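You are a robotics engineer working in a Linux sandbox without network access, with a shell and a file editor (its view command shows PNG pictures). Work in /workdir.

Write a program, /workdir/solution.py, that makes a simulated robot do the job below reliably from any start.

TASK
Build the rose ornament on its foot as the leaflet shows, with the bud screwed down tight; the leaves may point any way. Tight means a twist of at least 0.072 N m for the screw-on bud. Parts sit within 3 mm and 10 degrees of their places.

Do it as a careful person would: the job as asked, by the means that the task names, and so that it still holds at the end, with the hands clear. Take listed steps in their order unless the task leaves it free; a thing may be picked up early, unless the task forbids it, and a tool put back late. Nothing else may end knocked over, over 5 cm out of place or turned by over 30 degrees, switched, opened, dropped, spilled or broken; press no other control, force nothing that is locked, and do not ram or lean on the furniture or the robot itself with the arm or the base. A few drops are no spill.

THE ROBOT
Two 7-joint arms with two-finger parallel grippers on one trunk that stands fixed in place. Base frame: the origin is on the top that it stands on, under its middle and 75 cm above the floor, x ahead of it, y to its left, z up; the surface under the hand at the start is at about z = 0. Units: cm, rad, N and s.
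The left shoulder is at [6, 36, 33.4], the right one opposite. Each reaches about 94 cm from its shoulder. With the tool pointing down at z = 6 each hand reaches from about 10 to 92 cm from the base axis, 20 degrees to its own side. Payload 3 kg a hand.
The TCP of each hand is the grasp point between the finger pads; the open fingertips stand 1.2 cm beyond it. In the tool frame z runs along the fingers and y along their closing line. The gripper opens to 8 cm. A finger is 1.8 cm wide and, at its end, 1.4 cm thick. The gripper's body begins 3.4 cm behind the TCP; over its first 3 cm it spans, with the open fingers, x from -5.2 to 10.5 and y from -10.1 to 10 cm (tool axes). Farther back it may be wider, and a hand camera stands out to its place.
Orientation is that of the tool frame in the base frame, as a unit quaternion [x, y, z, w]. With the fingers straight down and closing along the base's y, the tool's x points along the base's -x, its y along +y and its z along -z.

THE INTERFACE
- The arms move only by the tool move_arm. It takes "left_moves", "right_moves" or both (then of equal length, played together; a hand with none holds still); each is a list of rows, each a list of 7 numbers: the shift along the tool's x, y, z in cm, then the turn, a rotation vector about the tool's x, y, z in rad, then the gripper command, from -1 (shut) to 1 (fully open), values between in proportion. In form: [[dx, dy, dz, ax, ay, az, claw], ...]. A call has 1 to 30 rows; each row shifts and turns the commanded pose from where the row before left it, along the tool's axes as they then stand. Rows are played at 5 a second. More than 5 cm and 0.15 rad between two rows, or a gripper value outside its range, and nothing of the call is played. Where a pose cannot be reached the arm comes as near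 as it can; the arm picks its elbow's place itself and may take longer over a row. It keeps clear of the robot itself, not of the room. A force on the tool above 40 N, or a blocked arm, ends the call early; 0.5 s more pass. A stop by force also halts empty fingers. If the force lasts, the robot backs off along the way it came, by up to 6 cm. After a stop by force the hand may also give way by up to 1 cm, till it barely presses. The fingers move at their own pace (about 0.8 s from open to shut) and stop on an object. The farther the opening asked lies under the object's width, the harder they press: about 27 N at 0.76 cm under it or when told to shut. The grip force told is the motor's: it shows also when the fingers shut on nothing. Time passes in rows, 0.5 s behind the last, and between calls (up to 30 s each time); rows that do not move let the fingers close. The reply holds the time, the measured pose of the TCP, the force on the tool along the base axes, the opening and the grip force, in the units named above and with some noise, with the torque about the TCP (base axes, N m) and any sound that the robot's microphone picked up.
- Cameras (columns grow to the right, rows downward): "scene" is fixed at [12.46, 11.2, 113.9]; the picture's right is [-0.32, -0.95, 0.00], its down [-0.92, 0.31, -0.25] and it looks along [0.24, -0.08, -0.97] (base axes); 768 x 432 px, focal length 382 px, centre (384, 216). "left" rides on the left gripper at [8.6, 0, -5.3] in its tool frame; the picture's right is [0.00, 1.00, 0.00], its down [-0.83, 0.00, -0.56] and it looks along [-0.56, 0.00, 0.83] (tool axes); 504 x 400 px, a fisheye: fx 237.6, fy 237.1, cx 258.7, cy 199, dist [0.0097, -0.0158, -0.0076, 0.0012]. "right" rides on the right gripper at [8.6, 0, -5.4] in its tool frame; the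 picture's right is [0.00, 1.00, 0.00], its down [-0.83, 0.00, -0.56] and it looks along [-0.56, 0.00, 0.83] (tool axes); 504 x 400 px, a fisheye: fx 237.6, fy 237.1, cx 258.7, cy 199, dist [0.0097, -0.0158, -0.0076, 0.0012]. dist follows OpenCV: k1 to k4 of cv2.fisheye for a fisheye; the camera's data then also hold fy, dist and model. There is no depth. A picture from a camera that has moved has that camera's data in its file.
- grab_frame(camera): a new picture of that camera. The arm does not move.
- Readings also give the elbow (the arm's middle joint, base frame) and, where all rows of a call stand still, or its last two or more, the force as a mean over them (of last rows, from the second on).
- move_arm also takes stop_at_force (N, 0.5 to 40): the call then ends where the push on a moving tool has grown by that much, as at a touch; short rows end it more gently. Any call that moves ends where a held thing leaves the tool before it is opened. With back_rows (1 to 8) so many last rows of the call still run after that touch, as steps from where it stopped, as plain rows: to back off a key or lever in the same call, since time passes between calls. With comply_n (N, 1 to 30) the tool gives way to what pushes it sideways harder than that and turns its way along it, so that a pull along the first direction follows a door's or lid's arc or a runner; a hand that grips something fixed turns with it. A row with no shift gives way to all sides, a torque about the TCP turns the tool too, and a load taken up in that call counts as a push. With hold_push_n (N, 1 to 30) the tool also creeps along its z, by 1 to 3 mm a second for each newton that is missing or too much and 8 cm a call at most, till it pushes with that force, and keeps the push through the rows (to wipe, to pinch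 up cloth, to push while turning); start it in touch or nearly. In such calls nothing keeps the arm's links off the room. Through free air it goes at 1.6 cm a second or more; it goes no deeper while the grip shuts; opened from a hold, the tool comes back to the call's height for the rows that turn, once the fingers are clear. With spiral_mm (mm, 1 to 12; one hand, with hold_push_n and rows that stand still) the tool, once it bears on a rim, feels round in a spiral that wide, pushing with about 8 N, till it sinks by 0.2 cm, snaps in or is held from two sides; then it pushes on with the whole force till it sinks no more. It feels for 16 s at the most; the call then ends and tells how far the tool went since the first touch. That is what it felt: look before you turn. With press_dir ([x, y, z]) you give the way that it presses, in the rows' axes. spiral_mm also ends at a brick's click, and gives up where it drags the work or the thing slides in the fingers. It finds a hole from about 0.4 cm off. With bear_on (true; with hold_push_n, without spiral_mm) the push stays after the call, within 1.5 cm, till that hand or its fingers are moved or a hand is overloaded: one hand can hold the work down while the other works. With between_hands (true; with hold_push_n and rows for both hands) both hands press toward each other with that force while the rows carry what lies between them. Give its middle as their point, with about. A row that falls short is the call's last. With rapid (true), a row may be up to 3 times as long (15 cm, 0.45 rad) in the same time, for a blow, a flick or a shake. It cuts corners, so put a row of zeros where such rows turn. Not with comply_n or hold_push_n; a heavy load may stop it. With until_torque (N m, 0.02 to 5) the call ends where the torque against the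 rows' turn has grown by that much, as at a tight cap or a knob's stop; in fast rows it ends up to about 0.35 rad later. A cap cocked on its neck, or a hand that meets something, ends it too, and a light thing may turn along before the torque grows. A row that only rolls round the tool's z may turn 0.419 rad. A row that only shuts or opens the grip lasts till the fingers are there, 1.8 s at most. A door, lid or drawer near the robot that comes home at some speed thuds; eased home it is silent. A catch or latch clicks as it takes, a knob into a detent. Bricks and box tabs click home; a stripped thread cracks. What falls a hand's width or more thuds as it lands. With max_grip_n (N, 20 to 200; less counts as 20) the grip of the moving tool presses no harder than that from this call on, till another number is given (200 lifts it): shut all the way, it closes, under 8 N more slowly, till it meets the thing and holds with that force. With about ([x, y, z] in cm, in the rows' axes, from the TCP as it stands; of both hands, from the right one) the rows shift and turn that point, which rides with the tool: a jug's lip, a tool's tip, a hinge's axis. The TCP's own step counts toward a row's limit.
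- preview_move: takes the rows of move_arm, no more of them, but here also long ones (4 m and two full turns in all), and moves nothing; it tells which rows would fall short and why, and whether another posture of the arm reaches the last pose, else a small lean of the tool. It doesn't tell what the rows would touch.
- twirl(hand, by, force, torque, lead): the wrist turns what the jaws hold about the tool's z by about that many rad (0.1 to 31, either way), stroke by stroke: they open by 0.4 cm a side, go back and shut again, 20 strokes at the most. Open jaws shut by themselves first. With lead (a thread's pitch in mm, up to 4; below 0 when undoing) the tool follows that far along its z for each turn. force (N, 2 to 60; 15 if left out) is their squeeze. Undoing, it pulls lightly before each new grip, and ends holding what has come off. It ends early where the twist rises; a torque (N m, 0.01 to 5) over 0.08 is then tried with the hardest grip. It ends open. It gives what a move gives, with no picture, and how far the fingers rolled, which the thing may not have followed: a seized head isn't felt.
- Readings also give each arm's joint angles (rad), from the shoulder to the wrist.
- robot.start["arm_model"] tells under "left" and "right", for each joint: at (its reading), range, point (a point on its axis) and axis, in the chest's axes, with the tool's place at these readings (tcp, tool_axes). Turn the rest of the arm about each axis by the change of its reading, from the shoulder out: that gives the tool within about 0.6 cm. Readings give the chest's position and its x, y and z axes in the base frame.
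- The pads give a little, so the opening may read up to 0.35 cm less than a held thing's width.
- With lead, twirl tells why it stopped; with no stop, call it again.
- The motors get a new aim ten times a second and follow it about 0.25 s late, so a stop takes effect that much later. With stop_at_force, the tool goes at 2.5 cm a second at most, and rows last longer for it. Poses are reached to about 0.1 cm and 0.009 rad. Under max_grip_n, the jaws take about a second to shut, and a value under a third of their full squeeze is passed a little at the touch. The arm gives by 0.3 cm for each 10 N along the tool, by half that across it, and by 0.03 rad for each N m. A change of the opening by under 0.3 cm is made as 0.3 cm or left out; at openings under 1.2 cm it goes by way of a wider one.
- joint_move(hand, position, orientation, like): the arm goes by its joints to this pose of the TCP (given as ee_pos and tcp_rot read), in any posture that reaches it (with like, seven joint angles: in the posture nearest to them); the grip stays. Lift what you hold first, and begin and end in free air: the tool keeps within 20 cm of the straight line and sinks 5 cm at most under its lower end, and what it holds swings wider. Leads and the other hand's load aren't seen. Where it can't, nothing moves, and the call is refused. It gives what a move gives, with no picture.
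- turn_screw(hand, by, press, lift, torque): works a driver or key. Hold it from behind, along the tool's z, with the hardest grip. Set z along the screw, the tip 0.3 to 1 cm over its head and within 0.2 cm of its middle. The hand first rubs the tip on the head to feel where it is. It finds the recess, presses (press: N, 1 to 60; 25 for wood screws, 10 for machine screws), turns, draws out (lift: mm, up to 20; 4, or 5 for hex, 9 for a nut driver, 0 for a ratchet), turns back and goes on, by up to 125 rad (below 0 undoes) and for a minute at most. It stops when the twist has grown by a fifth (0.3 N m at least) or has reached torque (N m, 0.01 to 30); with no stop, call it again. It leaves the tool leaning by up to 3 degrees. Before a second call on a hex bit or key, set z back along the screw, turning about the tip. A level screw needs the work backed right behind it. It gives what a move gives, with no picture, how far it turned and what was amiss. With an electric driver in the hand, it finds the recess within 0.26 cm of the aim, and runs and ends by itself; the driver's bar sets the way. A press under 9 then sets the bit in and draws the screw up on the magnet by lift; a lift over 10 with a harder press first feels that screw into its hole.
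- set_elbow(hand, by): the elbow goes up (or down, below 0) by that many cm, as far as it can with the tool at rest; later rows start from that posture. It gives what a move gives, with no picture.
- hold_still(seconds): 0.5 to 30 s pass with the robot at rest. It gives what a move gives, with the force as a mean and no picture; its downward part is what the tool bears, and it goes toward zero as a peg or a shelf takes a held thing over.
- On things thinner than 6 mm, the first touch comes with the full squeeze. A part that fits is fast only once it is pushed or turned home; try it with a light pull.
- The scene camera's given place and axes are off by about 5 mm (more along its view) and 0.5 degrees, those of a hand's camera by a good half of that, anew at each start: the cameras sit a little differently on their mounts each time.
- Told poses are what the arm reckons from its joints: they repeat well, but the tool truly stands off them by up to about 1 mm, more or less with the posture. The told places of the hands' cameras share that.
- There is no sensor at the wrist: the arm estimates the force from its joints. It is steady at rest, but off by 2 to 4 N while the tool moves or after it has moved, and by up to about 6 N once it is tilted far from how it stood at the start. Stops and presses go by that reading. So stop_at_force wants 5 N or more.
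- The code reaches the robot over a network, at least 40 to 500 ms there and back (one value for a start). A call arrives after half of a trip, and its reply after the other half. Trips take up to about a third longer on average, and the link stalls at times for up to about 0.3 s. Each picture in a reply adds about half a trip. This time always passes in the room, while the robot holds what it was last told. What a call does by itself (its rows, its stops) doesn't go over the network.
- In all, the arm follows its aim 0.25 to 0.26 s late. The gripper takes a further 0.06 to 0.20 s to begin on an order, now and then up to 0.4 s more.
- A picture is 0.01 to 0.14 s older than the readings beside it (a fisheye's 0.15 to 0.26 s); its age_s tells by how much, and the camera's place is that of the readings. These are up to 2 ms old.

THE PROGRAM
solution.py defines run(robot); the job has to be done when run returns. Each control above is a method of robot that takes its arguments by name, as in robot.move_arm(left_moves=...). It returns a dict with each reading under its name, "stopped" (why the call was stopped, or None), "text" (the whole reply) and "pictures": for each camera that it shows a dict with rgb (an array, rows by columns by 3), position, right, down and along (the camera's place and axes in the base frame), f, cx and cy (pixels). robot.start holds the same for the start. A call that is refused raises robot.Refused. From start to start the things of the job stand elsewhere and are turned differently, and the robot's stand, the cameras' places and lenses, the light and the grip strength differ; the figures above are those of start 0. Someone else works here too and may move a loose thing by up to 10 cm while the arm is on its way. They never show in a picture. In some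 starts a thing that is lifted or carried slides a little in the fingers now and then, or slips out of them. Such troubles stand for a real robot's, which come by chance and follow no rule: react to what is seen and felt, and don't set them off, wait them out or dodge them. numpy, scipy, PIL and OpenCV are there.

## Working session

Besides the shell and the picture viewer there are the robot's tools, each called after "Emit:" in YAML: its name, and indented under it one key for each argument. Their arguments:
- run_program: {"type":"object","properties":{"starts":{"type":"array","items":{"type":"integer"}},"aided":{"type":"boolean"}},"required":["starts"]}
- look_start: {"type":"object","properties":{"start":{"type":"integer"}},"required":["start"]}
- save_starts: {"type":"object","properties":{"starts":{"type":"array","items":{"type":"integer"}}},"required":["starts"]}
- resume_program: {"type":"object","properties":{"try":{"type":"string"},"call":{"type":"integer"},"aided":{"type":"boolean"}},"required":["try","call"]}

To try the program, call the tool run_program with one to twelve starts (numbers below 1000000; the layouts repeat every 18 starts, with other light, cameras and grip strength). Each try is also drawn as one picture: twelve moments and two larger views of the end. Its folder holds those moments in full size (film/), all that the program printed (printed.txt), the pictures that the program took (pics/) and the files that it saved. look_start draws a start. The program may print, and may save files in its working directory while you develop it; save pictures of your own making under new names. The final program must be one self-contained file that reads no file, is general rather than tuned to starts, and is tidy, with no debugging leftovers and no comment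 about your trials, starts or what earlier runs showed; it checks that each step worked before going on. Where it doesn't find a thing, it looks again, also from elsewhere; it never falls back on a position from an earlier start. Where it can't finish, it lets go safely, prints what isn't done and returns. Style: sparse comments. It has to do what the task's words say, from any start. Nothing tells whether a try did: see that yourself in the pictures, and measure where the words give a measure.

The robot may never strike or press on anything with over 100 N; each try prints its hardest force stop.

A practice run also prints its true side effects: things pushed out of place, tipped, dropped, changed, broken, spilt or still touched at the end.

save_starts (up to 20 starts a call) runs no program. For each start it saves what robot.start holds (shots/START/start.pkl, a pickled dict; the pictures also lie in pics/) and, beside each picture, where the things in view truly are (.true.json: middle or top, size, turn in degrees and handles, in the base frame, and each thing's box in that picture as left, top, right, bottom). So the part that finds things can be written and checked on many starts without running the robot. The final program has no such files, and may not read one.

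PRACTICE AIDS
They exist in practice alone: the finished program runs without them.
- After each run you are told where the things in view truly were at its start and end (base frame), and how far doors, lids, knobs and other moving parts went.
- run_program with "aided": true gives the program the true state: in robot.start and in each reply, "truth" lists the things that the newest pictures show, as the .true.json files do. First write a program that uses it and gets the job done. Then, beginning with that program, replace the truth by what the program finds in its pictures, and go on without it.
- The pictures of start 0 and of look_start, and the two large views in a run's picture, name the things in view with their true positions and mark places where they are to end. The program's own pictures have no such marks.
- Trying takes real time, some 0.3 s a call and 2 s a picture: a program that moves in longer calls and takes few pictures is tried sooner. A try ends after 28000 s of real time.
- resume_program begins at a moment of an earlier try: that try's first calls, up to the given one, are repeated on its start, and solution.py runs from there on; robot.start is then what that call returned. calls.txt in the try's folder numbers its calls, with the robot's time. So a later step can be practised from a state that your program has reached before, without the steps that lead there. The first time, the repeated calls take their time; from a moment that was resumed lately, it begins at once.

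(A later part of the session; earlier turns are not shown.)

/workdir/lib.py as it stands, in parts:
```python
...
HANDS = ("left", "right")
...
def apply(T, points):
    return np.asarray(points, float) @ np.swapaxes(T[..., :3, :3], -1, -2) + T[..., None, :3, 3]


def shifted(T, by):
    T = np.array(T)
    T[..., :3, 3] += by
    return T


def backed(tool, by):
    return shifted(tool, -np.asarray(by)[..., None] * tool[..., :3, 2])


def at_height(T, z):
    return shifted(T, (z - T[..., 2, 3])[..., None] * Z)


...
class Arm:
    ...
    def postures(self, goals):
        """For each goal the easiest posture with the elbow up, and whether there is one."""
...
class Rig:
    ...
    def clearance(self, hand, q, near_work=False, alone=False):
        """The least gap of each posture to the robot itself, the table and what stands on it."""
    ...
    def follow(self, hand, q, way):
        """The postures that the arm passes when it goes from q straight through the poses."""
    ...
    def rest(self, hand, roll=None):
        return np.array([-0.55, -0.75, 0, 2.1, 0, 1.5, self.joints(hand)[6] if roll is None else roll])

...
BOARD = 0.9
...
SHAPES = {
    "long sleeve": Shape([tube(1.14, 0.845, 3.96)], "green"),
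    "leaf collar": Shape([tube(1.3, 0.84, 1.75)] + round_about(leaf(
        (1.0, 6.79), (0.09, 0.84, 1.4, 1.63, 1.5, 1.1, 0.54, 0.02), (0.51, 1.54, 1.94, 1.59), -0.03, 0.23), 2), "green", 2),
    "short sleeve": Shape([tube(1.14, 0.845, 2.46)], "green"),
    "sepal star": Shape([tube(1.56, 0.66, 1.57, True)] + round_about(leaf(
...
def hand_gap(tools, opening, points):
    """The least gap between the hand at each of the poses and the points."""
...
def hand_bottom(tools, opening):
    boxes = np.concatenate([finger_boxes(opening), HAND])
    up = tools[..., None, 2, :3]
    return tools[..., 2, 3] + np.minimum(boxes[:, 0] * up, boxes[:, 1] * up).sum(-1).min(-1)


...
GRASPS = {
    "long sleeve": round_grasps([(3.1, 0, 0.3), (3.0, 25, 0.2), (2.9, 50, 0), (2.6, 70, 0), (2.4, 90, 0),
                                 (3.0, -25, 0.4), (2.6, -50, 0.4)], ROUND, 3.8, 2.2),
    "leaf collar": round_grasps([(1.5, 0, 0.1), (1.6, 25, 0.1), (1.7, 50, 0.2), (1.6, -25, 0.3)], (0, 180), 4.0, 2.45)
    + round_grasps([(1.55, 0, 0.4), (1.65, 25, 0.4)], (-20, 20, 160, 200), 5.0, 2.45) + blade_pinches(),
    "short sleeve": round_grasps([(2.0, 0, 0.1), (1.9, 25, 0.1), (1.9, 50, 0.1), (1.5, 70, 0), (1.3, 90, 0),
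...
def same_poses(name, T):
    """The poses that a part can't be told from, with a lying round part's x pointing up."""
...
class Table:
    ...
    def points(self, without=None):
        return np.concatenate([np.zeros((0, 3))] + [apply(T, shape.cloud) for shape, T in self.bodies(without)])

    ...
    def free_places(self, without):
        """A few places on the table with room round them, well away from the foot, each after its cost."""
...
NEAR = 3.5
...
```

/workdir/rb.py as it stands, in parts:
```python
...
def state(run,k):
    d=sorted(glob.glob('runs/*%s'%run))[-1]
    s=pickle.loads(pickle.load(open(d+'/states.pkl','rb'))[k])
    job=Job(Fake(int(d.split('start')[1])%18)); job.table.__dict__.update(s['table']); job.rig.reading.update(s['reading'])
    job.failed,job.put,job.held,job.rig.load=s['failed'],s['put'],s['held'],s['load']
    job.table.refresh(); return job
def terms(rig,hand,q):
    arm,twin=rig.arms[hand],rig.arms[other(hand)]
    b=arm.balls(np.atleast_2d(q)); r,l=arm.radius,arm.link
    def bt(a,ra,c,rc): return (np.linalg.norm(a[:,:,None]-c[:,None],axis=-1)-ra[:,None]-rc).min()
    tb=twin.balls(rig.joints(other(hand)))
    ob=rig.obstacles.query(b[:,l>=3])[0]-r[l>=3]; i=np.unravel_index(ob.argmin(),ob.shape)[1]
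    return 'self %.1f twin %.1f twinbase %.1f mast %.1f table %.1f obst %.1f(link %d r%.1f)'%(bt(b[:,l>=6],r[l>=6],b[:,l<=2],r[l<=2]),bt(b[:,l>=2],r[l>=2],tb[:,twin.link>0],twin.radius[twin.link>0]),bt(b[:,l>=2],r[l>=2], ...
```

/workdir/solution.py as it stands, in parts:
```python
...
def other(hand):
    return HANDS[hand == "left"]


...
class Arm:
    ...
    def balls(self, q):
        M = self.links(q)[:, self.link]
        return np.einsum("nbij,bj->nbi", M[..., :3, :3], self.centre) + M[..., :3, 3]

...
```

```bash
cd /workdir && tail -3 runs/026_start58/printed.txt | cut -c1-200; tail -4 runs/026_start58/log.txt | cut -c1-160; cat >> rb.py <<'EOF'
def why(job,name,T):
    rig,table=job.rig,job.table
    lowest=apply(T,SHAPES[name].points)[:,2].min(); floor=BOARD if lowest>0.5 else 0
    parts,clutter=table.points(without=name)[::2],table.clutter
    C=Counter(); tools=[]; kinds=[]
    for U,g in itertools.product(same_poses(name,T),GRASPS[name]):
        tool=U@g.tool
        if tool[2,2]>-0.5: C['flat']+=1; continue
        back=max(0,floor+0.3-hand_bottom(tool,g.opening))/-tool[2,2]
        if back>(0.75 if g.width>1 else 0.3): C['floor']+=1; continue
        tool=backed(tool,back); near=backed(tool,NEAR)
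        way=np.array([tool,backed(tool,NEAR/2),near]+[shifted(P,z*Z) for P in (tool,near) for z in (3,7,12)])
        if hand_gap(way,g.opening,parts).min()<=0.2: C['parts']+=1; continue
        if hand_gap(way[:3],g.opening,clutter).min()+0.5<=0.2: C['clutter']+=1; continue
        tools.append(tool); kinds.append(g.kind)
    print(name,T[:3,3],T[:3,2],dict(C),len(tools),'left')
    if not tools: return
    tools=np.array(tools)
    for h in HANDS:
        near=backed(tools,NEAR); hover=at_height(near,15*np.ones(len(tools)))
        q,f=rig.arms[h].postures(hover)
        passed,good=rig.follow(h,q,[(hover+near)/2,near,tools,at_height(tools,hover[:,2,3])])
        c1=rig.clearance(h,q,alone=True); c2=rig.clearance(h,passed[:,2],True,True)
        print(' ',h,'ik',f.sum(),'follow',(f&good).sum(),'hover ok',(f&good&(c1>0.5)).sum(),'low ok',(f&good&(c2>0.3)).sum())
        sc=np.where(f&good,np.minimum(c1,c2),-99)
        for i in np.argsort(-sc)[:2]:
            if sc[i]>-99: print('    ',kinds[i],'%.1f %.1f'%(c1[i],c2[i]),terms(rig,h,q[i]))
EOF
cat > t12.py <<'EOF'
from rb import *
for run,k,name in (('026_start55',2,'leaf collar'),('026_start59',1,'long sleeve'),('026_start56',1,'bud'),('026_start61',1,'short sleeve'),('026_start61',5,'medium cup')):
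    job=state(run,k); t=job.table; rig=job.rig
    for h in HANDS: rig.reading[h+'_joint angles']=list(rig.rest(h))
    print(run); why(job,name,t.loose[name][0][1]); print('  free',[(round(c,1),p[:2]) for c,p in t.free_places(name)])
EOF
python3 t12.py
```

```text
add ['short sleeve']  t=0 call 359 cpu 70
survey []  t=0 call 359 cpu 70
   fit#65 fit_ornament<find_foot foot v[78, 76, 77, 79] 0.71 moved 0.29/0.0 err [ 0.02 -0.3  -0.  ] tilt 0/0 dyaw -1
   fit#66 fit_ornament<find_foot foot v[78, 76, 77, 79] 0.72 moved 0.16/0.0 err [ 0.02 -0.3  -0.  ] tilt 0/0 dyaw -1
026_start55
leaf collar [ 21.02 -31.78   0.9 ] [0. 0. 1.] {'parts': 3, 'flat': 8} 13 left
  left ik 13 follow 13 hover ok 0 low ok 0
     (1.65, 25) -1.2 -1.0 self 34.8 twin 3.3 twinbase 0.5 mast 16.7 table 13.7 obst 9.2(link 5 r4.5)
     (1.6, 25) -4.1 -3.2 self 34.4 twin 0.9 twinbase -2.4 mast 11.7 table 13.7 obst 5.9(link 5 r4.5)
  right ik 0 follow 0 hover ok 0 low ok 0
  free [(np.float64(1.4), array([44., 28.], dtype=float32)), (np.float64(1.6), array([ 42., -22.], dtype=float32))]
026_start59
long sleeve [18.04 38.87  0.9 ] [-0. -0.  1.] {'parts': 12, 'clutter': 5, 'flat': 162, 'floor': 18} 55 left
  left ik 0 follow 0 hover ok 0 low ok 0
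  right ik 41 follow 41 hover ok 0 low ok 0
     (3.0, 25) -3.8 -2.7 self 38.2 twin 1.6 twinbase -2.1 mast 9.1 table 13.7 obst 8.9(link 7 r2.2)
     (3.0, -25) -4.2 -2.6 self 37.6 twin -0.0 twinbase -1.1 mast 9.3 table 13.7 obst 8.9(link 7 r2.2)
  free [(np.float64(1.5), array([44., 30.], dtype=float32)), (np.float64(1.9), array([ 54., -24.], dtype=float32)), (np.float64(2.4), array([ 44., -14.], dtype=float32))]
026_start56
bud [ 25.95 -15.18   3.11] [ 0.39  0.87 -0.3 ] {'flat': 167, 'floor': 35, 'clutter': 4, 'parts': 1} 1 left
  left ik 1 follow 1 hover ok 1 low ok 0
     (3.2, 110) 3.9 -1.3 self 26.8 twin 10.3 twinbase 15.1 mast 12.3 table 12.4 obst 3.9(link 7 r2.8)
  right ik 0 follow 0 hover ok 0 low ok 0
  free [(np.float64(1.6), array([ 44., -22.], dtype=float32)), (np.float64(1.8), array([ 42., -10.], dtype=float32)), (np.float64(1.9), array([48., 28.], dtype=float32))]
026_start61
short sleeve [ 40.96 -27.98   0.75] [-0.99 -0.11  0.11] {'flat': 208, 'floor': 42, 'clutter': 2} 0 left
  free [(np.float64(1.4), array([46., 28.], dtype=float32)), (np.float64(1.8), array([ 32., -26.], dtype=float32)), (np.float64(1.9), array([ 54., -24.], dtype=float32))]
026_start61
medium cup [ 23.99 -37.77   0.9 ] [0. 0. 1.] {'clutter': 16} 14 left
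  left ik 13 follow 13 hover ok 0 low ok 0
     (-1, 0) -1.0 -0.1 self 37.7 twin 3.2 twinbase 6.5 mast 13.3 table 12.2 obst 3.3(link 7 r4.0)
     (1, 0) -1.0 -0.3 self 37.7 twin 3.2 twinbase 6.5 mast 12.9 table 12.2 obst 3.3(link 7 r4.0)
  right ik 1 follow 0 hover ok 0 low ok 0
  free [(np.float64(1.5), array([ 32., -32.], dtype=float32)), (np.float64(1.6), array([44., 26.], dtype=float32)), (np.float64(1.7), array([ 44., -24.], dtype=float32))]
```

```bash
cd /workdir && cat > t12.py <<'EOF'
from rb import *
job=state('024_start57',5); rig=job.rig
def pairs(hand,q,qt,n=3):
    arm,twin=rig.arms[hand],rig.arms[other(hand)]
    b=arm.balls(np.array(q))[0]; tb=twin.balls(np.array(qt))[0]
    d=np.linalg.norm(b[:,None]-tb,axis=-1)-arm.radius[:,None]-twin.radius+2.5*(twin.link==0)
    for k in np.argsort(d.ravel())[:n]:
        i,j=np.unravel_index(k,d.shape); print('   %.1f ball %d link %d %s - ball %d link %d %s'%(d[i,j],i,arm.link[i],b[i],j,twin.link[j],tb[j]))
L=[-0.49,-0.75,-0.03,2.1,-0.04,1.5,-2.34]
print('refused'); pairs('right',[1.23,0.61,0,1.64,-0.18,1.23,-2.93],L)
print('ok'); pairs('right',[1.22,0.42,0,1.98,-0.3,0.77,-2.84],L)
print('refused 023'); pairs('right',[1.27,0.95,0.01,1.15,0.06,1.01,-1.2],[-0.1,-0.75,0,2.2,0,1.45,0])
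print('ok 023'); pairs('right',[1.22,0.6,0.,1.67,0.4,1.17,-2.43],[-0.1,-0.75,0,2.2,0,1.45,0])
EOF
python3 t12.py; cat x_base.py | head -40; grep -l "x_base\|twinbase" runs/*/solution.py 2>/dev/null | head -3; for r in runs/00[7-9]* runs/01[0-7]*; do echo $r $(wc -l < $r/log.txt 2>/dev/null) $(head -c 100 $r/log.txt 2>/dev/null | tr '\n' ' '); done
```

```text
refused
   7.5 ball 21 link 6 [26.01 20.49 36.87] - ball 6 link 1 [ 9.29 29.82 33.39]
   7.5 ball 23 link 7 [28.37 27.85 32.33] - ball 6 link 1 [ 9.29 29.82 33.39]
   7.6 ball 22 link 7 [28.06 30.01 37.92] - ball 6 link 1 [ 9.29 29.82 33.39]
ok
   6.4 ball 22 link 7 [24.38 22.29 39.91] - ball 6 link 1 [ 9.29 29.82 33.39]
   6.4 ball 23 link 7 [25.53 21.84 34.04] - ball 6 link 1 [ 9.29 29.82 33.39]
   8.1 ball 25 link 7 [21.61 23.81 20.86] - ball 6 link 1 [ 9.29 29.82 33.39]
refused 023
   7.0 ball 21 link 6 [25.7  28.9  32.81] - ball 6 link 1 [ 6.69 29.04 33.39]
   7.5 ball 28 link 7 [23.38 32.52 19.36] - ball 2 link 0 [ 5.99 36.   16.39]
   7.5 ball 28 link 7 [23.38 32.52 19.36] - ball 3 link 0 [ 5.99 36.   22.39]
ok 023
   6.6 ball 25 link 7 [22.68 32.24 21.42] - ball 3 link 0 [ 5.99 36.   22.39]
   7.3 ball 25 link 7 [22.68 32.24 21.42] - ball 2 link 0 [ 5.99 36.   16.39]
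   8.0 ball 25 link 7 [22.68 32.24 21.42] - ball 4 link 0 [ 5.99 36.   28.39]

import pickle, sys
TRUE = {'ornament foot':'foot','long stem sleeve':'long sleeve','leaf collar':'leaf collar','short stem sleeve':'short sleeve','sepal star':'sepal star','large petal cup':'large cup','medium petal cup':'medium cup','small petal cup':'small cup','screw-on bud':'bud'}
DOWN = np.diag([-1., 1, -1])
np.set_printoptions(precision=2, suppress=True, linewidth=200)
class Exp:
    def __init__(s, robot):
        sys.stdout = open('log.txt', 'w', buffering=1)
        class Shim:
            start = robot.start if len(robot.start['pictures']) > 2 else pickle.load(open('/workdir/shots/0/start.pkl', 'rb'))
        s.robot, s.rig, s.S, s.t = robot, Rig(Shim), [], {}
        s.rig.robot = robot
        s.rig.reading = robot.hold_still(seconds=0.5)
        s.rig.claw = {h: float(np.clip(s.rig.opening(h) / 4 - 1, -1, 1)) for h in HANDS}
        import sys as _s; _s.path.insert(0, '/workdir')
        from truth import truth
        s.note(truth(0).values())
        s.note(robot.start.get('truth'))
        m = {'left': np.array([-0.122, -0.133, -0.912, -0.0029, 0.0081, -0.004]), 'right': np.array([0.028, 0.043, 0.299, -0.001, 0, -0.002])}
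        s.rig.mount = {h: pose(rot(m[h][3:]), m[h][:3]) for h in HANDS}
        col = lambda x, y, r, h: [[x + a, y + b, z] for a in np.arange(-r, r + .1) for b in np.arange(-r, r + .1) for z in np.arange(0, h + .1) if a * a + b * b <= r * r]
        s.rig.obstacles = cKDTree(col(48, -34.5, 3, 18) + col(25, -57, 12, 10) + col(51, -61, 9, 28) + col(21.7, -1.9, 1, 18) + [[57 + z * 0.73, y, z] for y in range(-3, 40) for z in range(27)])
    def note(s, truth):
        for t in truth or []:
            if t['name'] in TRUE:
                s.t[TRUE[t['name']]] = t
    def snap(s, hand, tag):
        s.rig.reading = s.robot.hold_still(seconds=0.5)
        r = s.robot.grab_frame(camera=hand)
        v = s.rig._view(hand, r)
        s.S.append(dict(tag=tag, hand=hand, pic=dict(r['pictures'][hand]), tool=v.tool, opening=v.opening, q=s.rig.joints(hand), truth=r.get('truth')))
        s.note(r.get('truth'))
        pickle.dump(s.S, open('store.pkl', 'wb'))
        return v
    def true_pose(s, name):
        t = s.t[name]; sh = SHAPES[name]
        R = rot((t['yaw'] + 18 * (sh.fold == 5)) * DEG * Z)
        c = np.array(t['centre'], float) + rot(t['yaw'] * DEG * Z) @ Y * {'sepal star': 0.38}.get(name, 0)
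        return pose(R, [c[0], c[1], t['foot_top_z'][0]])
    def say(s, tag, hand, name=None):
runs/007_start0 2 long sleeve grasp 7 4.341733826305288e-09 [ 1.34 0.49 -0. 1.94 0. 0.71 -0.75]
runs/008_start0 78 right ok 0.03 [' 31.3 b21/10', ' 13.4 b21/6', ' 14.8 b14/10'] right ok 0.05 [' 32.4 b21/10', ' 4
runs/009_start0 173 long sleeve grasp 2 0.21224084221096948 [0.61 0.01 0. 2.78 0.06 1.05 0.03] [-0.66 0.38 0.64]
runs/010_start0 0
runs/011_start0 43 medium cup grasp 4 0.30037141672933393 [ 0.33 -0.17 -0. 2.88 -0.59 0.67 0.9 ] [-1. 0.07 0
runs/012_start0 26 above [21.68 -1.91 28.97] F [0.3, -1.8, -2.1] M [0.34, -0.17, 0.06] w 5.04 0.1 None [[21.7, -1.9,
runs/013_start0 20 ['clock: 580.2', 'fingers rolled: 4.485', 'strokes: 4', 'stopped: the twist at the wrist rose to the
runs/014_start0 42 twirl q7 -2.946 Mz 0.04 F [0.2, -1.7, -1.7] bud -9.0 [16.3, 22.5] foot 69.0 [21.7, -1.9, 8.7] w 4.72
runs/015_start0 48 twirl q7 -2.946 z 21.36 M [0.0, -0.1, 0.04] F [0.2, -1.7, -1.7] rel -78.0 16.3 foot 69.0 [21.7, -1.9
runs/016_start0 11 [0. 1. 0.] 0 no [0. 1. 0.] -20 no [0. 1. 0.] -30 no [0. 1. 0.] -45 support 3.24 dir [0.71 0. 0.71]
runs/017_start0 5 [ True] [[ 0.68 -0.58 -0.08 2.61 1.07 0.81 -1.64]] [ True] [[ 0.64 -0.41 -0. 2.59 -0. 0.97
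```

```bash
cd /workdir && ls && wc -l src/*.py && ls runs | tail -20 && free -m
```

```text
__pycache__
ba.py
ba1.pkl
ba_init.pkl
ba_init.py
base.py
build_data.py
close.pkl
data.py
dv.py
e1.py
e2.py
e3.py
e4.py
e5.py
e6.py
ed.py
k_job_v1.bak
lg.sh
lib.py
lib_old.py
m0.png
m1.png
m2.png
mk.sh
pics
rb.py
runs
shapes0.py
shots
solution.py
src
start0
t1.py
t10.py
t11.py
t12.py
t13.py
t2.py
t3.py
t4.py
t5.py
t6.py
t7.py
t8.py
t9.py
t_bud0.py
t_close.py
t_col.py
t_end.py
t_find.py
t_fing.py
t_fit0.py
t_kin.py
t_ov.py
t_plan.py
t_rank.py
t_show.py
t_stem0.py
t_sv.py
t_yaw.py
truth.py
truths.txt
viz.py
x_base.py
x_data.py
x_dev.py
x_hand.py
x_phys.py
x_phys2.py
x_probe.py
x_ref.py
x_res.py
x_screw.py
x_tol.py
x_wedge.py
  106 src/a_geo.py
  101 src/b_kin.py
  126 src/c_cam.py
  209 src/d_rig.py
  157 src/e_shape.py
  167 src/f_fit.py
   32 src/g_parts.py
  128 src/h_survey.py
   94 src/i_grasp.py
  210 src/j_table.py
  419 src/k_job.py
 1749 total
016_start0
017_start0
018_start0
019_start36
019_start52
020_start36
020_start52
021_start36
022_start36
023_start54
023_start57
024_start54
024_start57
025_start57
026_start55
026_start56
026_start57
026_start58
026_start59
026_start61
               total        used        free      shared  buff/cache   available
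Mem:            3984         331        3346          13         530        3653
Swap:              0           0           0
```

```bash
cd /workdir && cat src/a_geo.py src/b_kin.py src/c_cam.py src/d_rig.py
```

```text
import itertools
import math
from collections import Counter, namedtuple
from contextlib import suppress
from operator import itemgetter

import cv2
import numpy as np
from scipy import ndimage
from scipy.sparse.csgraph import dijkstra
from scipy.spatial import cKDTree
from scipy.spatial.transform import Rotation

X, Y, Z = np.eye(3)
DEG = math.pi / 180
FIFTH = 2 * math.pi / 5
HANDS = ("left", "right")
first = itemgetter(0)


def other(hand):
    return HANDS[hand == "left"]


def unit(v):
    v = np.asarray(v, float)
    return v / (np.linalg.norm(v, axis=-1, keepdims=True) + 1e-12)


def rot(vector):
    return Rotation.from_rotvec(vector).as_matrix()


def rotvec(matrix):
    return Rotation.from_matrix(matrix).as_rotvec()


def pose(turn=None, at=(0, 0, 0)):
    T = np.eye(4)
    if turn is not None:
        T[:3, :3] = turn
    T[:3, 3] = at
    return T


def inv(T):
    return np.linalg.inv(T)


def apply(T, points):
    return np.asarray(points, float) @ np.swapaxes(T[..., :3, :3], -1, -2) + T[..., None, :3, 3]


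def shifted(T, by):
    T = np.array(T)
    T[..., :3, 3] += by
    return T


def backed(tool, by):
    return shifted(tool, -np.asarray(by)[..., None] * tool[..., :3, 2])


def at_height(T, z):
    return shifted(T, (z - T[..., 2, 3])[..., None] * Z)


def frame(z, y):
    """Axes with the given z, and y as near to the given one as can be."""
    z = unit(z)
    x = unit(np.cross(y, z))
    return np.column_stack([x, np.cross(z, x), z])


def heading(angle):
    return np.array([math.cos(angle), math.sin(angle), 0.0])


def yaw_of(T):
    return math.atan2(T[1, 0], T[0, 0])


def angle_between(a, b):
    return math.acos(float(np.clip(unit(a) @ unit(b), -1, 1)))


def wrap(angle, period=2 * math.pi):
    return (angle + period / 2) % period - period / 2


def gap(A, B):
    return np.linalg.norm(A[:3, 3] - B[:3, 3]), np.linalg.norm(rotvec(A[:3, :3].T @ B[:3, :3]))


def blend(A, B, share):
    turn = A[:3, :3] @ rot(share * rotvec(A[:3, :3].T @ B[:3, :3]))
    return pose(turn, A[:3, 3] + share * (B[:3, 3] - A[:3, 3]))


def spiral(step, count):
    """Level offsets that cover a disc evenly, from its middle outward."""
    return [step * math.sqrt(k) * heading(2.4 * k) for k in range(1, count + 1)]


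def lattice(x, y, z, step):
    return np.stack(np.meshgrid(*(np.arange(*ends, step, dtype=np.float32) for ends in (x, y, z)), indexing="ij"), -1)


class Arm:
    """Kinematics of one arm, and balls that enclose its links."""

    def __init__(self, start, hand):
        model = start["arm_model"][hand]
        chest, axes = np.array(start["chest position"]), np.array(start["chest axes"])
        self.at = np.array(model["at"])
        self.low, self.high = np.array(model["range"]).T
        self.point = np.array(model["point"]) @ axes + chest
        self.axis = unit(np.array(model["axis"]) @ axes)
        tool_axes = np.array(model["tool_axes"]) @ axes
        self.tool = pose(frame(tool_axes[2], tool_axes[1]), np.array(model["tcp"]) @ axes + chest)
        self.shoulder = self.point[0]
        self.side = np.sign(self.shoulder[1])
        self.link, self.centre, self.radius = self._balls()

    def _balls(self):
        p, a = self.point, self.axis
        upper = unit(p[2] - p[0])
        fore = a[4] * np.sign(a[4] @ (p[4] - p[3]))
        tool = self.tool
        balls = [(0, p[0] - h * Z, r) for h, r in ((29, 10.5), (23, 9.5), (17, 9.0), (11, 9.0), (5, 9.0))]
        balls += [(0, p[0] - 27 * Z - 8 * X, 11.5)]
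        balls += [(1, p[0] + s * a[1], 6.5) for s in (-7, 0, 7)]
        balls += [(2, p[0] + s * upper, 6.5) for s in (8, 16, 24)]
        balls += [(3, p[3] + s * a[3], 6.5) for s in (-5.5, 0, 5.5)]
        balls += [(4, p[4] - s * fore, 6.2) for s in (33, 27, 21)]
        balls += [(5, p[4] - s * fore - t * a[5], r) for s, t, r in ((15, 6, 4.5), (8, 8, 4.5), (0, 7, 5.5))]
        balls += [(6, p[4], 5.5)]
        balls += [(7, apply(tool, [[0, 0, -z]])[0], 5.2) for z in (25, 19, 13)]
        balls += [(7, apply(tool, [[0, y, -7]])[0], 4.0) for y in (-7, -2.5, 2.5, 7)]
        balls += [(7, apply(tool, [[8.6, 0, -6]])[0], 2.8), (7, apply(tool, [[4, 0, -8.5]])[0], 2.5)]
        balls += [(7, apply(tool, [[0, y, -1]])[0], 2.2) for y in (-4, 0, 4)]
        return (np.array(column) for column in zip(*balls))

    def links(self, q):
        """The motion of every link from the posture in which the model was given."""
        q = np.atleast_2d(q)
        chain = [np.tile(np.eye(4), (len(q), 1, 1))]
        for j in range(7):
            step = chain[0].copy()
            K = np.cross(np.eye(3), self.axis[j])
            d = (q[:, j] - self.at[j])[:, None, None]
            step[:, :3, :3] += np.sin(d) * K + (1 - np.cos(d)) * (K @ K)
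            step[:, :3, 3] = self.point[j] - step[:, :3, :3] @ self.point[j]
            chain.append(chain[-1] @ step)
        return np.stack(chain, 1)

    def tool_at(self, q):
        return self.links(q)[:, 7] @ self.tool

    def balls(self, q):
        M = self.links(q)[:, self.link]
        return np.einsum("nbij,bj->nbi", M[..., :3, :3], self.centre) + M[..., :3, 3]

    def slack(self, q):
        """Each posture's distance to the nearest end of a joint's range; the elbow needs less."""
        room = np.minimum(q - self.low, self.high - q)
        return (room * [1, 1, 1, 2.5, 1, 1, 1]).min(-1)

    def solve(self, goals, q, rounds=45, relax=True):
        """Postures that reach the goals, found from q. Returns them and which ones got there."""
        q = np.array(q, float)
        for i in range(rounds):
            M = self.links(q)
            T = M[:, 7] @ self.tool
            axes = np.einsum("njab,jb->nja", M[:, :7, :3, :3], self.axis)
            points = np.einsum("njab,jb->nja", M[:, :7, :3, :3], self.point) + M[:, :7, :3, 3]
            turn = rotvec(goals[:, :3, :3] @ np.swapaxes(T[:, :3, :3], 1, 2))
            error = np.concatenate([(goals[:, :3, 3] - T[:, :3, 3]) / 30, turn], 1)
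            J = np.swapaxes(np.concatenate([np.cross(axes, T[:, None, :3, 3] - points) / 30, axes], 2), 1, 2)
            pull = np.zeros_like(q)
            if relax and i < rounds - 8:
                pull = np.maximum(0, self.low + 0.5 - q) - np.maximum(0, q - self.high + 0.5)
                pull[:, 3] = 0
                pull[:, 2] -= 0.25 * q[:, 2]
            rest = error - np.einsum("nij,nj->ni", J, pull)
            gain = np.linalg.solve(J @ np.swapaxes(J, 1, 2) + 1e-3 * np.eye(6), rest[..., None])[..., 0]
            step = np.einsum("nij,ni->nj", J, gain) + pull
            step *= np.minimum(1, 0.4 / (np.abs(step).max(1, keepdims=True) + 1e-9))
            q = np.clip(q + step, self.low + 0.02, self.high - 0.02)
        return q, np.abs(error).max(1) < 2e-3

    def postures(self, goals):
        """For each goal the easiest posture with the elbow up, and whether there is one."""
        goals = np.asarray(goals)
        wrist = goals[:, :3, 3] - 20 * goals[:, :3, 2] - self.shoulder
        seeds = np.tile([0, 0.1, 0, 2.1, 0, 0.9, 0], (len(goals), 3, 1)).astype(float)
        seeds[..., 0] = (np.arctan2(wrist[:, 1], wrist[:, 0]) * self.axis[0, 2])[:, None]
        seeds[..., 6] = self.low[6] + (self.high[6] - self.low[6]) * np.array([0.17, 0.5, 0.83])
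        q, found = self.solve(np.repeat(goals, 3, 0), seeds.reshape(-1, 7))
        strain = np.where(found, self.strain(q), np.inf).reshape(-1, 3)
        best = strain.argmin(1)
        rows = np.arange(len(goals))
        return q.reshape(-1, 3, 7)[rows, best], np.isfinite(strain[rows, best])

    def strain(self, q):
        near_end = np.maximum(0, 0.5 - self.slack(q))
        return 8 * near_end ** 2 + 0.3 * q[:, 2] ** 2 + 0.15 * q[:, 4] ** 2 + np.maximum(0, 0.9 - q[:, 3]) ** 2


def tints(rgb):
    logs = np.log(cv2.GaussianBlur(rgb.astype(np.float32), (0, 0), 0.7) + 3)
    return np.stack([logs[..., 0] - logs[..., 1], logs[..., 2] - logs[..., 1]], -1)


def commonest(values):
    centre = np.median(values, 0)
    for reach in (0.15, 0.08, 0.05, 0.04, 0.04, 0.04):
        apart = np.linalg.norm(values - centre, axis=1)
        centre = values[apart <= max(reach, apart.min())].mean(0)
    return centre


def ramp(values, low, high):
    return np.clip((values - low) / (high - low), 0, 1).astype(np.float32)


def sample(image, pixels):
    pixels = np.asarray(pixels, np.float32)
    flat = pixels.reshape(-1, 2)
    padded = np.zeros((-(-len(flat) // 1024) * 1024 or 1024, 2), np.float32)
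    padded[:len(flat)] = flat
    out = cv2.remap(image, padded.reshape(-1, 1024, 2), None, cv2.INTER_LINEAR, borderMode=cv2.BORDER_REPLICATE)
    return out.reshape((-1,) + image.shape[2:])[:len(flat)].reshape(pixels.shape[:-1] + image.shape[2:])


# A finger as boxes: half its width, then from and to outward of the pad's face, then from and to along the tool.
FINGER = np.array([[0.9, 0.0, 1.45, -0.8, 1.2], [1.0, 0.6, 2.2, -1.8, -0.6], [1.05, 1.2, 2.65, -3.5, -1.6],
                   [1.05, 0.0, 2.65, -4.5, -3.0]])


def finger_boxes(opening):
    boxes = []
    for half, inner, outer, back, front in FINGER:
        boxes.append([[-half, opening / 2 + inner, back], [half, opening / 2 + outer, front]])
        boxes.append([[-half, -opening / 2 - outer, back], [half, -opening / 2 - inner, front]])
    return np.array(boxes)


class View:
    """One picture of a hand's fisheye, with the camera's pose corrected for its mount."""

    def __init__(self, picture, tool, opening, mount, table_tint):
        self.rgb = np.asarray(picture["rgb"])
        self.told = pose(frame(picture["along"], picture["down"]), picture["position"])
        self.T = self.told @ mount
        self.tool, self.opening, self.table_tint = tool, opening, table_tint
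        self.focal = np.array([picture["f"], picture["fy"]])
        self.middle = np.array([picture["cx"], picture["cy"]])
        self.dist = np.array(picture["dist"])
        self.size = np.array(self.rgb.shape[1::-1])
        self.smooth = cv2.GaussianBlur(self.rgb.astype(np.float32), (0, 0), 0.6)
        self._masks = {}

    @property
    def eye(self):
        return self.T[:3, 3]

    def _spread(self, theta):
        k, t = self.dist, theta * theta
        return 1 + t * (k[0] + t * (k[1] + t * (k[2] + t * k[3])))

    def project(self, points):
        c = (np.asarray(points, float) - self.eye) @ self.T[:3, :3]
        r = np.hypot(c[..., 0], c[..., 1]) + 1e-9
        theta = np.arctan2(r, c[..., 2])
        scale = theta * self._spread(np.minimum(theta, 1.3)) / r
        return self.middle + self.focal * c[..., :2] * scale[..., None]

    def rays(self, pixels):
        d = (np.asarray(pixels, float) - self.middle) / self.focal
        r = np.linalg.norm(d, axis=-1) + 1e-9
        theta = r
        for _ in range(4):
            theta = r / self._spread(theta)
        local = np.concatenate([d * (np.sin(theta) / r)[..., None], np.cos(theta)[..., None]], -1)
        return local @ self.T[:3, :3].T

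    def on_level(self, pixels, z):
        rays = self.rays(pixels)
        return self.eye + rays * ((z - self.eye[2]) / np.minimum(rays[..., 2], -1e-3))[..., None]

    def framed(self, pixels):
        inside = ((pixels > 3) & (pixels < self.size - 4)).all(-1)
        return inside & (np.linalg.norm(pixels - self.middle, axis=-1) < 0.99 * self.focal[0])

    def sees(self, points, margin=0.12):
        """Which points are in the picture and not behind the camera's own hand."""
        back = inv(self.tool)
        eye, local = apply(back, [self.eye])[0], apply(back, points)
        boxes = np.concatenate([finger_boxes(self.opening), [[[-3.2, -10.3, -12], [2.2, 10.3, -3.6]]]])
        way = local - eye
        way[np.abs(way) < 1e-9] = 1e-9
        a = (boxes[:, 0] - margin - eye) / way[:, None]
        b = (boxes[:, 1] + margin - eye) / way[:, None]
        enter, leave = np.minimum(a, b).max(-1), np.maximum(a, b).min(-1)
        return self.framed(self.project(points)) & ~((enter < leave) & (enter < 1) & (leave > 0)).any(1)

    def mask(self, colour):
        """How much each pixel has the named colour, judged against the table's own."""
        if not self._masks:
            red, blue = np.moveaxis(tints(self.rgb) - self.table_tint, -1, 0)
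            purple, pale = 0.8 * red + 0.6 * blue, 0.8 * blue - 0.6 * red
            lit = ramp(self.smooth.max(-1), 10, 22)
            plain = ramp(-np.abs(purple), -0.13, -0.08)
            pink = ramp(blue + 0.33 * red, 0.12, 0.21) * ramp(red, 0.06, 0.16) * lit
            self._masks = {"green": ramp(-purple, 0.13, 0.29) * lit,
                           "pink": pink,
                           "crimson": pink * ramp(purple, 0.3, 0.6),
                           "white": plain * ramp(pale, 0.05, 0.13) * ramp(self.smooth.max(-1), 50, 70),
                           "wood": plain * ramp(-pale, -0.07, -0.03) * lit}
        return self._masks[colour]

    def open_pixels(self):
        """One where the picture shows the room and not the camera's own hand."""
        pixels = np.stack(np.meshgrid(*(np.arange(1.5, n, 4) for n in self.size)), -1)
        seen = self.sees(self.eye + 30 * self.rays(pixels.reshape(-1, 2)), 0.35).reshape(pixels.shape[:2])
        return cv2.resize(cv2.erode(seen.astype(np.float32), np.ones((3, 3))), tuple(map(int, self.size)))

    def covered_by(self, points):
        image = np.zeros(self.rgb.shape[:2], np.float32)
        for pixel, far in zip(self.project(points), np.linalg.norm(points - self.eye, axis=1)):
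            cv2.circle(image, tuple(map(int, pixel.round())), int(3.5 + 0.4 * self.focal[0] / far), 1.0, -1)
        return image


MAST = np.array([[-2 - 0.2 * z, 0, z] for z in range(4, 110, 5)])


def joint_span(a, b):
    """How far two postures are apart; the wrist's joints count less."""
    return (np.abs(a - b) * [1, 1, 1, 1, 0.7, 0.7, 0.3]).max(-1)


class Trouble(Exception):
    """A step did not go as planned."""


class Rig:
    """The robot's two arms: readings, plain moves, and planned travel among what has been seen."""

    def __init__(self, robot):
        self.robot = robot
        self.reading = robot.start
        self.arms = {hand: Arm(robot.start, hand) for hand in HANDS}
        self.claw = dict.fromkeys(HANDS, 1.0)
        self.mount = {hand: np.eye(4) for hand in HANDS}
        self.load = dict.fromkeys(HANDS)
        self.table_tint = dict.fromkeys(HANDS)
        self.camera = {hand: inv(self.tool(hand)) @ self.view(hand, robot.start).told for hand in HANDS}
        self.obstacles = cKDTree([[0, 0, -50]])
        self.unreached = {hand: [] for hand in HANDS}

    def tool(self, hand):
        return pose(Rotation.from_quat(self.reading[hand + "_tcp_rot"]).as_matrix(), self.reading[hand + "_ee_pos"])

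    def joints(self, hand):
        return np.array(self.reading[hand + "_joint angles"])

    def opening(self, hand):
        return self.reading[hand + "_grip_width"]

    def view(self, hand, reply):
        return View(reply["pictures"][hand], self.tool(hand), self.opening(hand), self.mount[hand], self.table_tint[hand])

    def look(self, hand):
        self.reading = self.robot.hold_still(seconds=0.5)
        return self.view(hand, self.robot.grab_frame(camera=hand))

    def calibrate(self, hand, views):
        """Learns the camera's mount and the table's colour from views with open fingers."""
        places = lattice((14, 56), (-54, 54), (0, 1), 1).reshape(-1, 3)
        self.table_tint[hand] = commonest(np.concatenate(
            [sample(tints(view.rgb), view.project(places[view.sees(places, 0.5)])) for view in views]))
        self.mount[hand] = mount_from_pads(views)
        for view in views:
            view.T, view.table_tint = view.told @ self.mount[hand], self.table_tint[hand]

    def play(self, hand, rows, **options):
        rows = [[float(v) for v in row] for row in rows]
        for i in range(0, len(rows), 30):
            self.reading = self.robot.move_arm(**{hand + "_moves": rows[i:i + 30]}, **options)
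            if self.reading["stopped"]:
                return False
        return True

    def rows(self, hand, way, step):
        here, rows = self.tool(hand), []
        for goal in way:
            far, turn = gap(here, goal)
            n = max(1, math.ceil(far / step), math.ceil(turn / min(0.14, 0.05 * step + 0.02)))
            poses = [blend(here, goal, i / n) for i in range(n + 1)]
            for a, b in zip(poses, poses[1:]):
                d = inv(a) @ b
                rows.append([*d[:3, 3], *rotvec(d[:3, :3]), self.claw[hand]])
            here = goal
        return rows

    def line(self, hand, *way, step=3.0, **options):
        """Straight through the given poses. True if the last one was reached."""
        done = self.play(hand, self.rows(hand, way, step), **options)
        far, turn = gap(self.tool(hand), way[-1])
        return done and far < 0.5 and turn < 0.05

    def jaws(self, hand, opening, **options):
        self.claw[hand] = float(np.clip(opening / 4 - 1, -1, 1))
        self.play(hand, [[0] * 6 + [self.claw[hand]]], **options)
        return self.opening(hand)

    def clearance(self, hand, q, near_work=False, alone=False):
        """The least gap of each posture to the robot itself, the table and what stands on it."""
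        arm, twin = self.arms[hand], self.arms[other(hand)]
        balls, radius, link = arm.balls(q), arm.radius, arm.link
        if self.load[hand] is not None and not near_work:
            load = self.load[hand]
            balls = np.concatenate([balls, apply(arm.tool_at(q), load)], 1)
            radius, link = np.append(radius, np.full(len(load), 1.0)), np.append(link, np.full(len(load), 7))

        def between(a, ra, b, rb):
            return (np.linalg.norm(a[:, :, None] - b[:, None], axis=-1) - ra[:, None] - rb).min((1, 2))

        far, near, moving = link >= 6, link <= 2, link >= 2
        gaps = [between(balls[:, far], radius[far], balls[:, near], radius[near])]
        others = self.rest(other(hand)) if alone else self.joints(other(hand))
        margin = np.where(twin.link == 0, -2.5, 0) + (2.0 if near_work else 4.2)
        gaps.append(between(balls[:, moving], radius[moving], twin.balls(others), twin.radius + margin))
        gaps.append(between(balls[:, moving], radius[moving], MAST[None], np.full(len(MAST), 5.0)))
        outer = (link >= 3) & ((radius > 4.2) | (not near_work))
        gaps.append((balls[:, outer, 2] - radius[outer]).min(1) - 1)
        gaps.append((self.obstacles.query(balls[:, outer], distance_upper_bound=15)[0] - radius[outer]).min(1))
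        return np.min(gaps, 0)

    def follow(self, hand, q, way):
        """The postures that the arm passes when it goes from q straight through the poses."""
        arm, passed, good = self.arms[hand], [], np.ones(len(q), bool)
        for goals in way:
            q, found = arm.solve(goals, q, rounds=7, relax=False)
            good &= found
            passed.append(q)
        return np.stack(passed, 1), good

    def stops(self, hand, ends):
        """Postures by which a way between two others may lead, and what speaks against each."""
        arm, rng = self.arms[hand], np.random.default_rng(0)
        stops = [ends, [self.rest(hand, ends[:, 6].mean())]]
        for q, T in zip(ends, arm.tool_at(ends)):
            out = unit((T[:3, 3] - arm.shoulder) * [1, 1, 0])
            tries = np.array([shifted(T, max(4, z - T[2, 3]) * Z + r * out) for z in (20, 32, 42) for r in (-10, 0, 10)])
            stops.append(arm.solve(tries, np.tile(q, (len(tries), 1)), rounds=20, relax=False)[0])
        chance = [q + rng.normal(0, spread, (40, 7)) for q, spread in zip([*ends, ends.mean(0)], (0.2, 0.2, 0.5))]
        stops, chance = np.concatenate(stops), np.clip(np.concatenate(chance), arm.low + 0.1, arm.high - 0.1)
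        return np.concatenate([stops, chance]), np.repeat([0.2, 1.0], [len(stops), len(chance)])

    def route(self, hand, goal, barred=()):
        """The stops on a short and clear way to the posture, or None."""
        ends = np.array([self.joints(hand), goal])
        spare = self.clearance(hand, ends) - 0.3

        def clear(q):
            good = self.clearance(hand, q) >= np.minimum(1.5, (spare + 4 * joint_span(q[:, None], ends)).min(1))
            return np.all([good] + [joint_span(q, middle) > reach for middle, reach in barred], 0)

        def free(a, b):
            return clear(np.linspace(a, b, 3 + int(np.abs(b - a).max() / 0.06))).all()

        if free(*ends):
            return [goal]
        stops, cost = self.stops(hand, ends)
        good = clear(stops) | (np.arange(len(stops)) < 2)
        stops, checked = stops[good], set()
        lengths = joint_span(stops[:, None], stops) + cost[good]
        for _ in range(400):
            far, before = dijkstra(lengths, indices=0, return_predecessors=True)
            if not np.isfinite(far[1]):
                break
            way = [1]
            while way[0] != 0:
                way.insert(0, before[way[0]])
            for leg in set(zip(way, way[1:])) - checked:
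                checked.add(leg)
                if not free(*stops[list(leg)]):
                    lengths[leg] = np.inf
            if np.isfinite(lengths[way[:-1], way[1:]]).all():
                return stops[way[1:]]
        return None

    def rest(self, hand, roll=None):
        return np.array([-0.55, -0.75, 0, 2.1, 0, 1.5, self.joints(hand)[6] if roll is None else roll])

    def swing(self, hand, q):
        T = self.arms[hand].tool_at(q)[0]
        self.reading = self.robot.joint_move(hand=hand, position=T[:3, 3].tolist(), like=q.tolist(),
                                             orientation=Rotation.from_matrix(T[:3, :3]).as_quat().tolist())
        if self.reading["stopped"]:
            raise Trouble("the %s arm was stopped: %s" % (hand, self.reading["stopped"]))

    def reach(self, hand, goal):
        """By the joints to a posture, on a way that is clear. False if there is none."""
        barred = []
        while len(barred) < 3 and (way := self.route(hand, goal, barred)) is not None:
            try:
                for stop in way:
                    here = self.joints(hand)
                    for q in np.linspace(here, stop, math.ceil(joint_span(here, stop) / 0.7 + 1e-6) + 1)[1:]:
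                        self.swing(hand, q)
                return True
            except self.robot.Refused:
                barred.append(((self.joints(hand) + q) / 2, 0.3 * joint_span(self.joints(hand), q)))
        self.unreached[hand].append(goal)
        return False

    def travel(self, hand, goal):
        if not self.reach(hand, goal):
            raise Trouble("there is no clear way for the %s arm" % hand)

    def resting(self, hand):
        return np.abs(self.joints(hand) - self.rest(hand)).max() < 0.25

    def use(self, hand):
        """Gives this hand the room: the other one goes to rest."""
        if not self.resting(other(hand)):
            self.travel(other(hand), self.rest(other(hand)))

    def aim(self, hand, target, eye, ahead):
        """The tool's pose with which its camera, at eye, has the target in the middle and the fingers ahead."""
        return pose(frame(np.subtract(target, eye), ahead), eye) @ inv(self.camera[hand])

    def effort(self, hand, q, least=0.5):
        """What speaks against each posture: strained joints, little room, a long way or none."""
        room = self.clearance(hand, q, alone=True)
        cost = self.arms[hand].strain(q) + 0.15 * joint_span(q, self.joints(hand)) + np.interp(room, (0, 3, 5.5), (1.5, 0.5, 0))
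        cost += sum(4 * (joint_span(q, goal) < 0.3) for goal in self.unreached[hand])
        return np.where(room > least, cost, np.inf)
```

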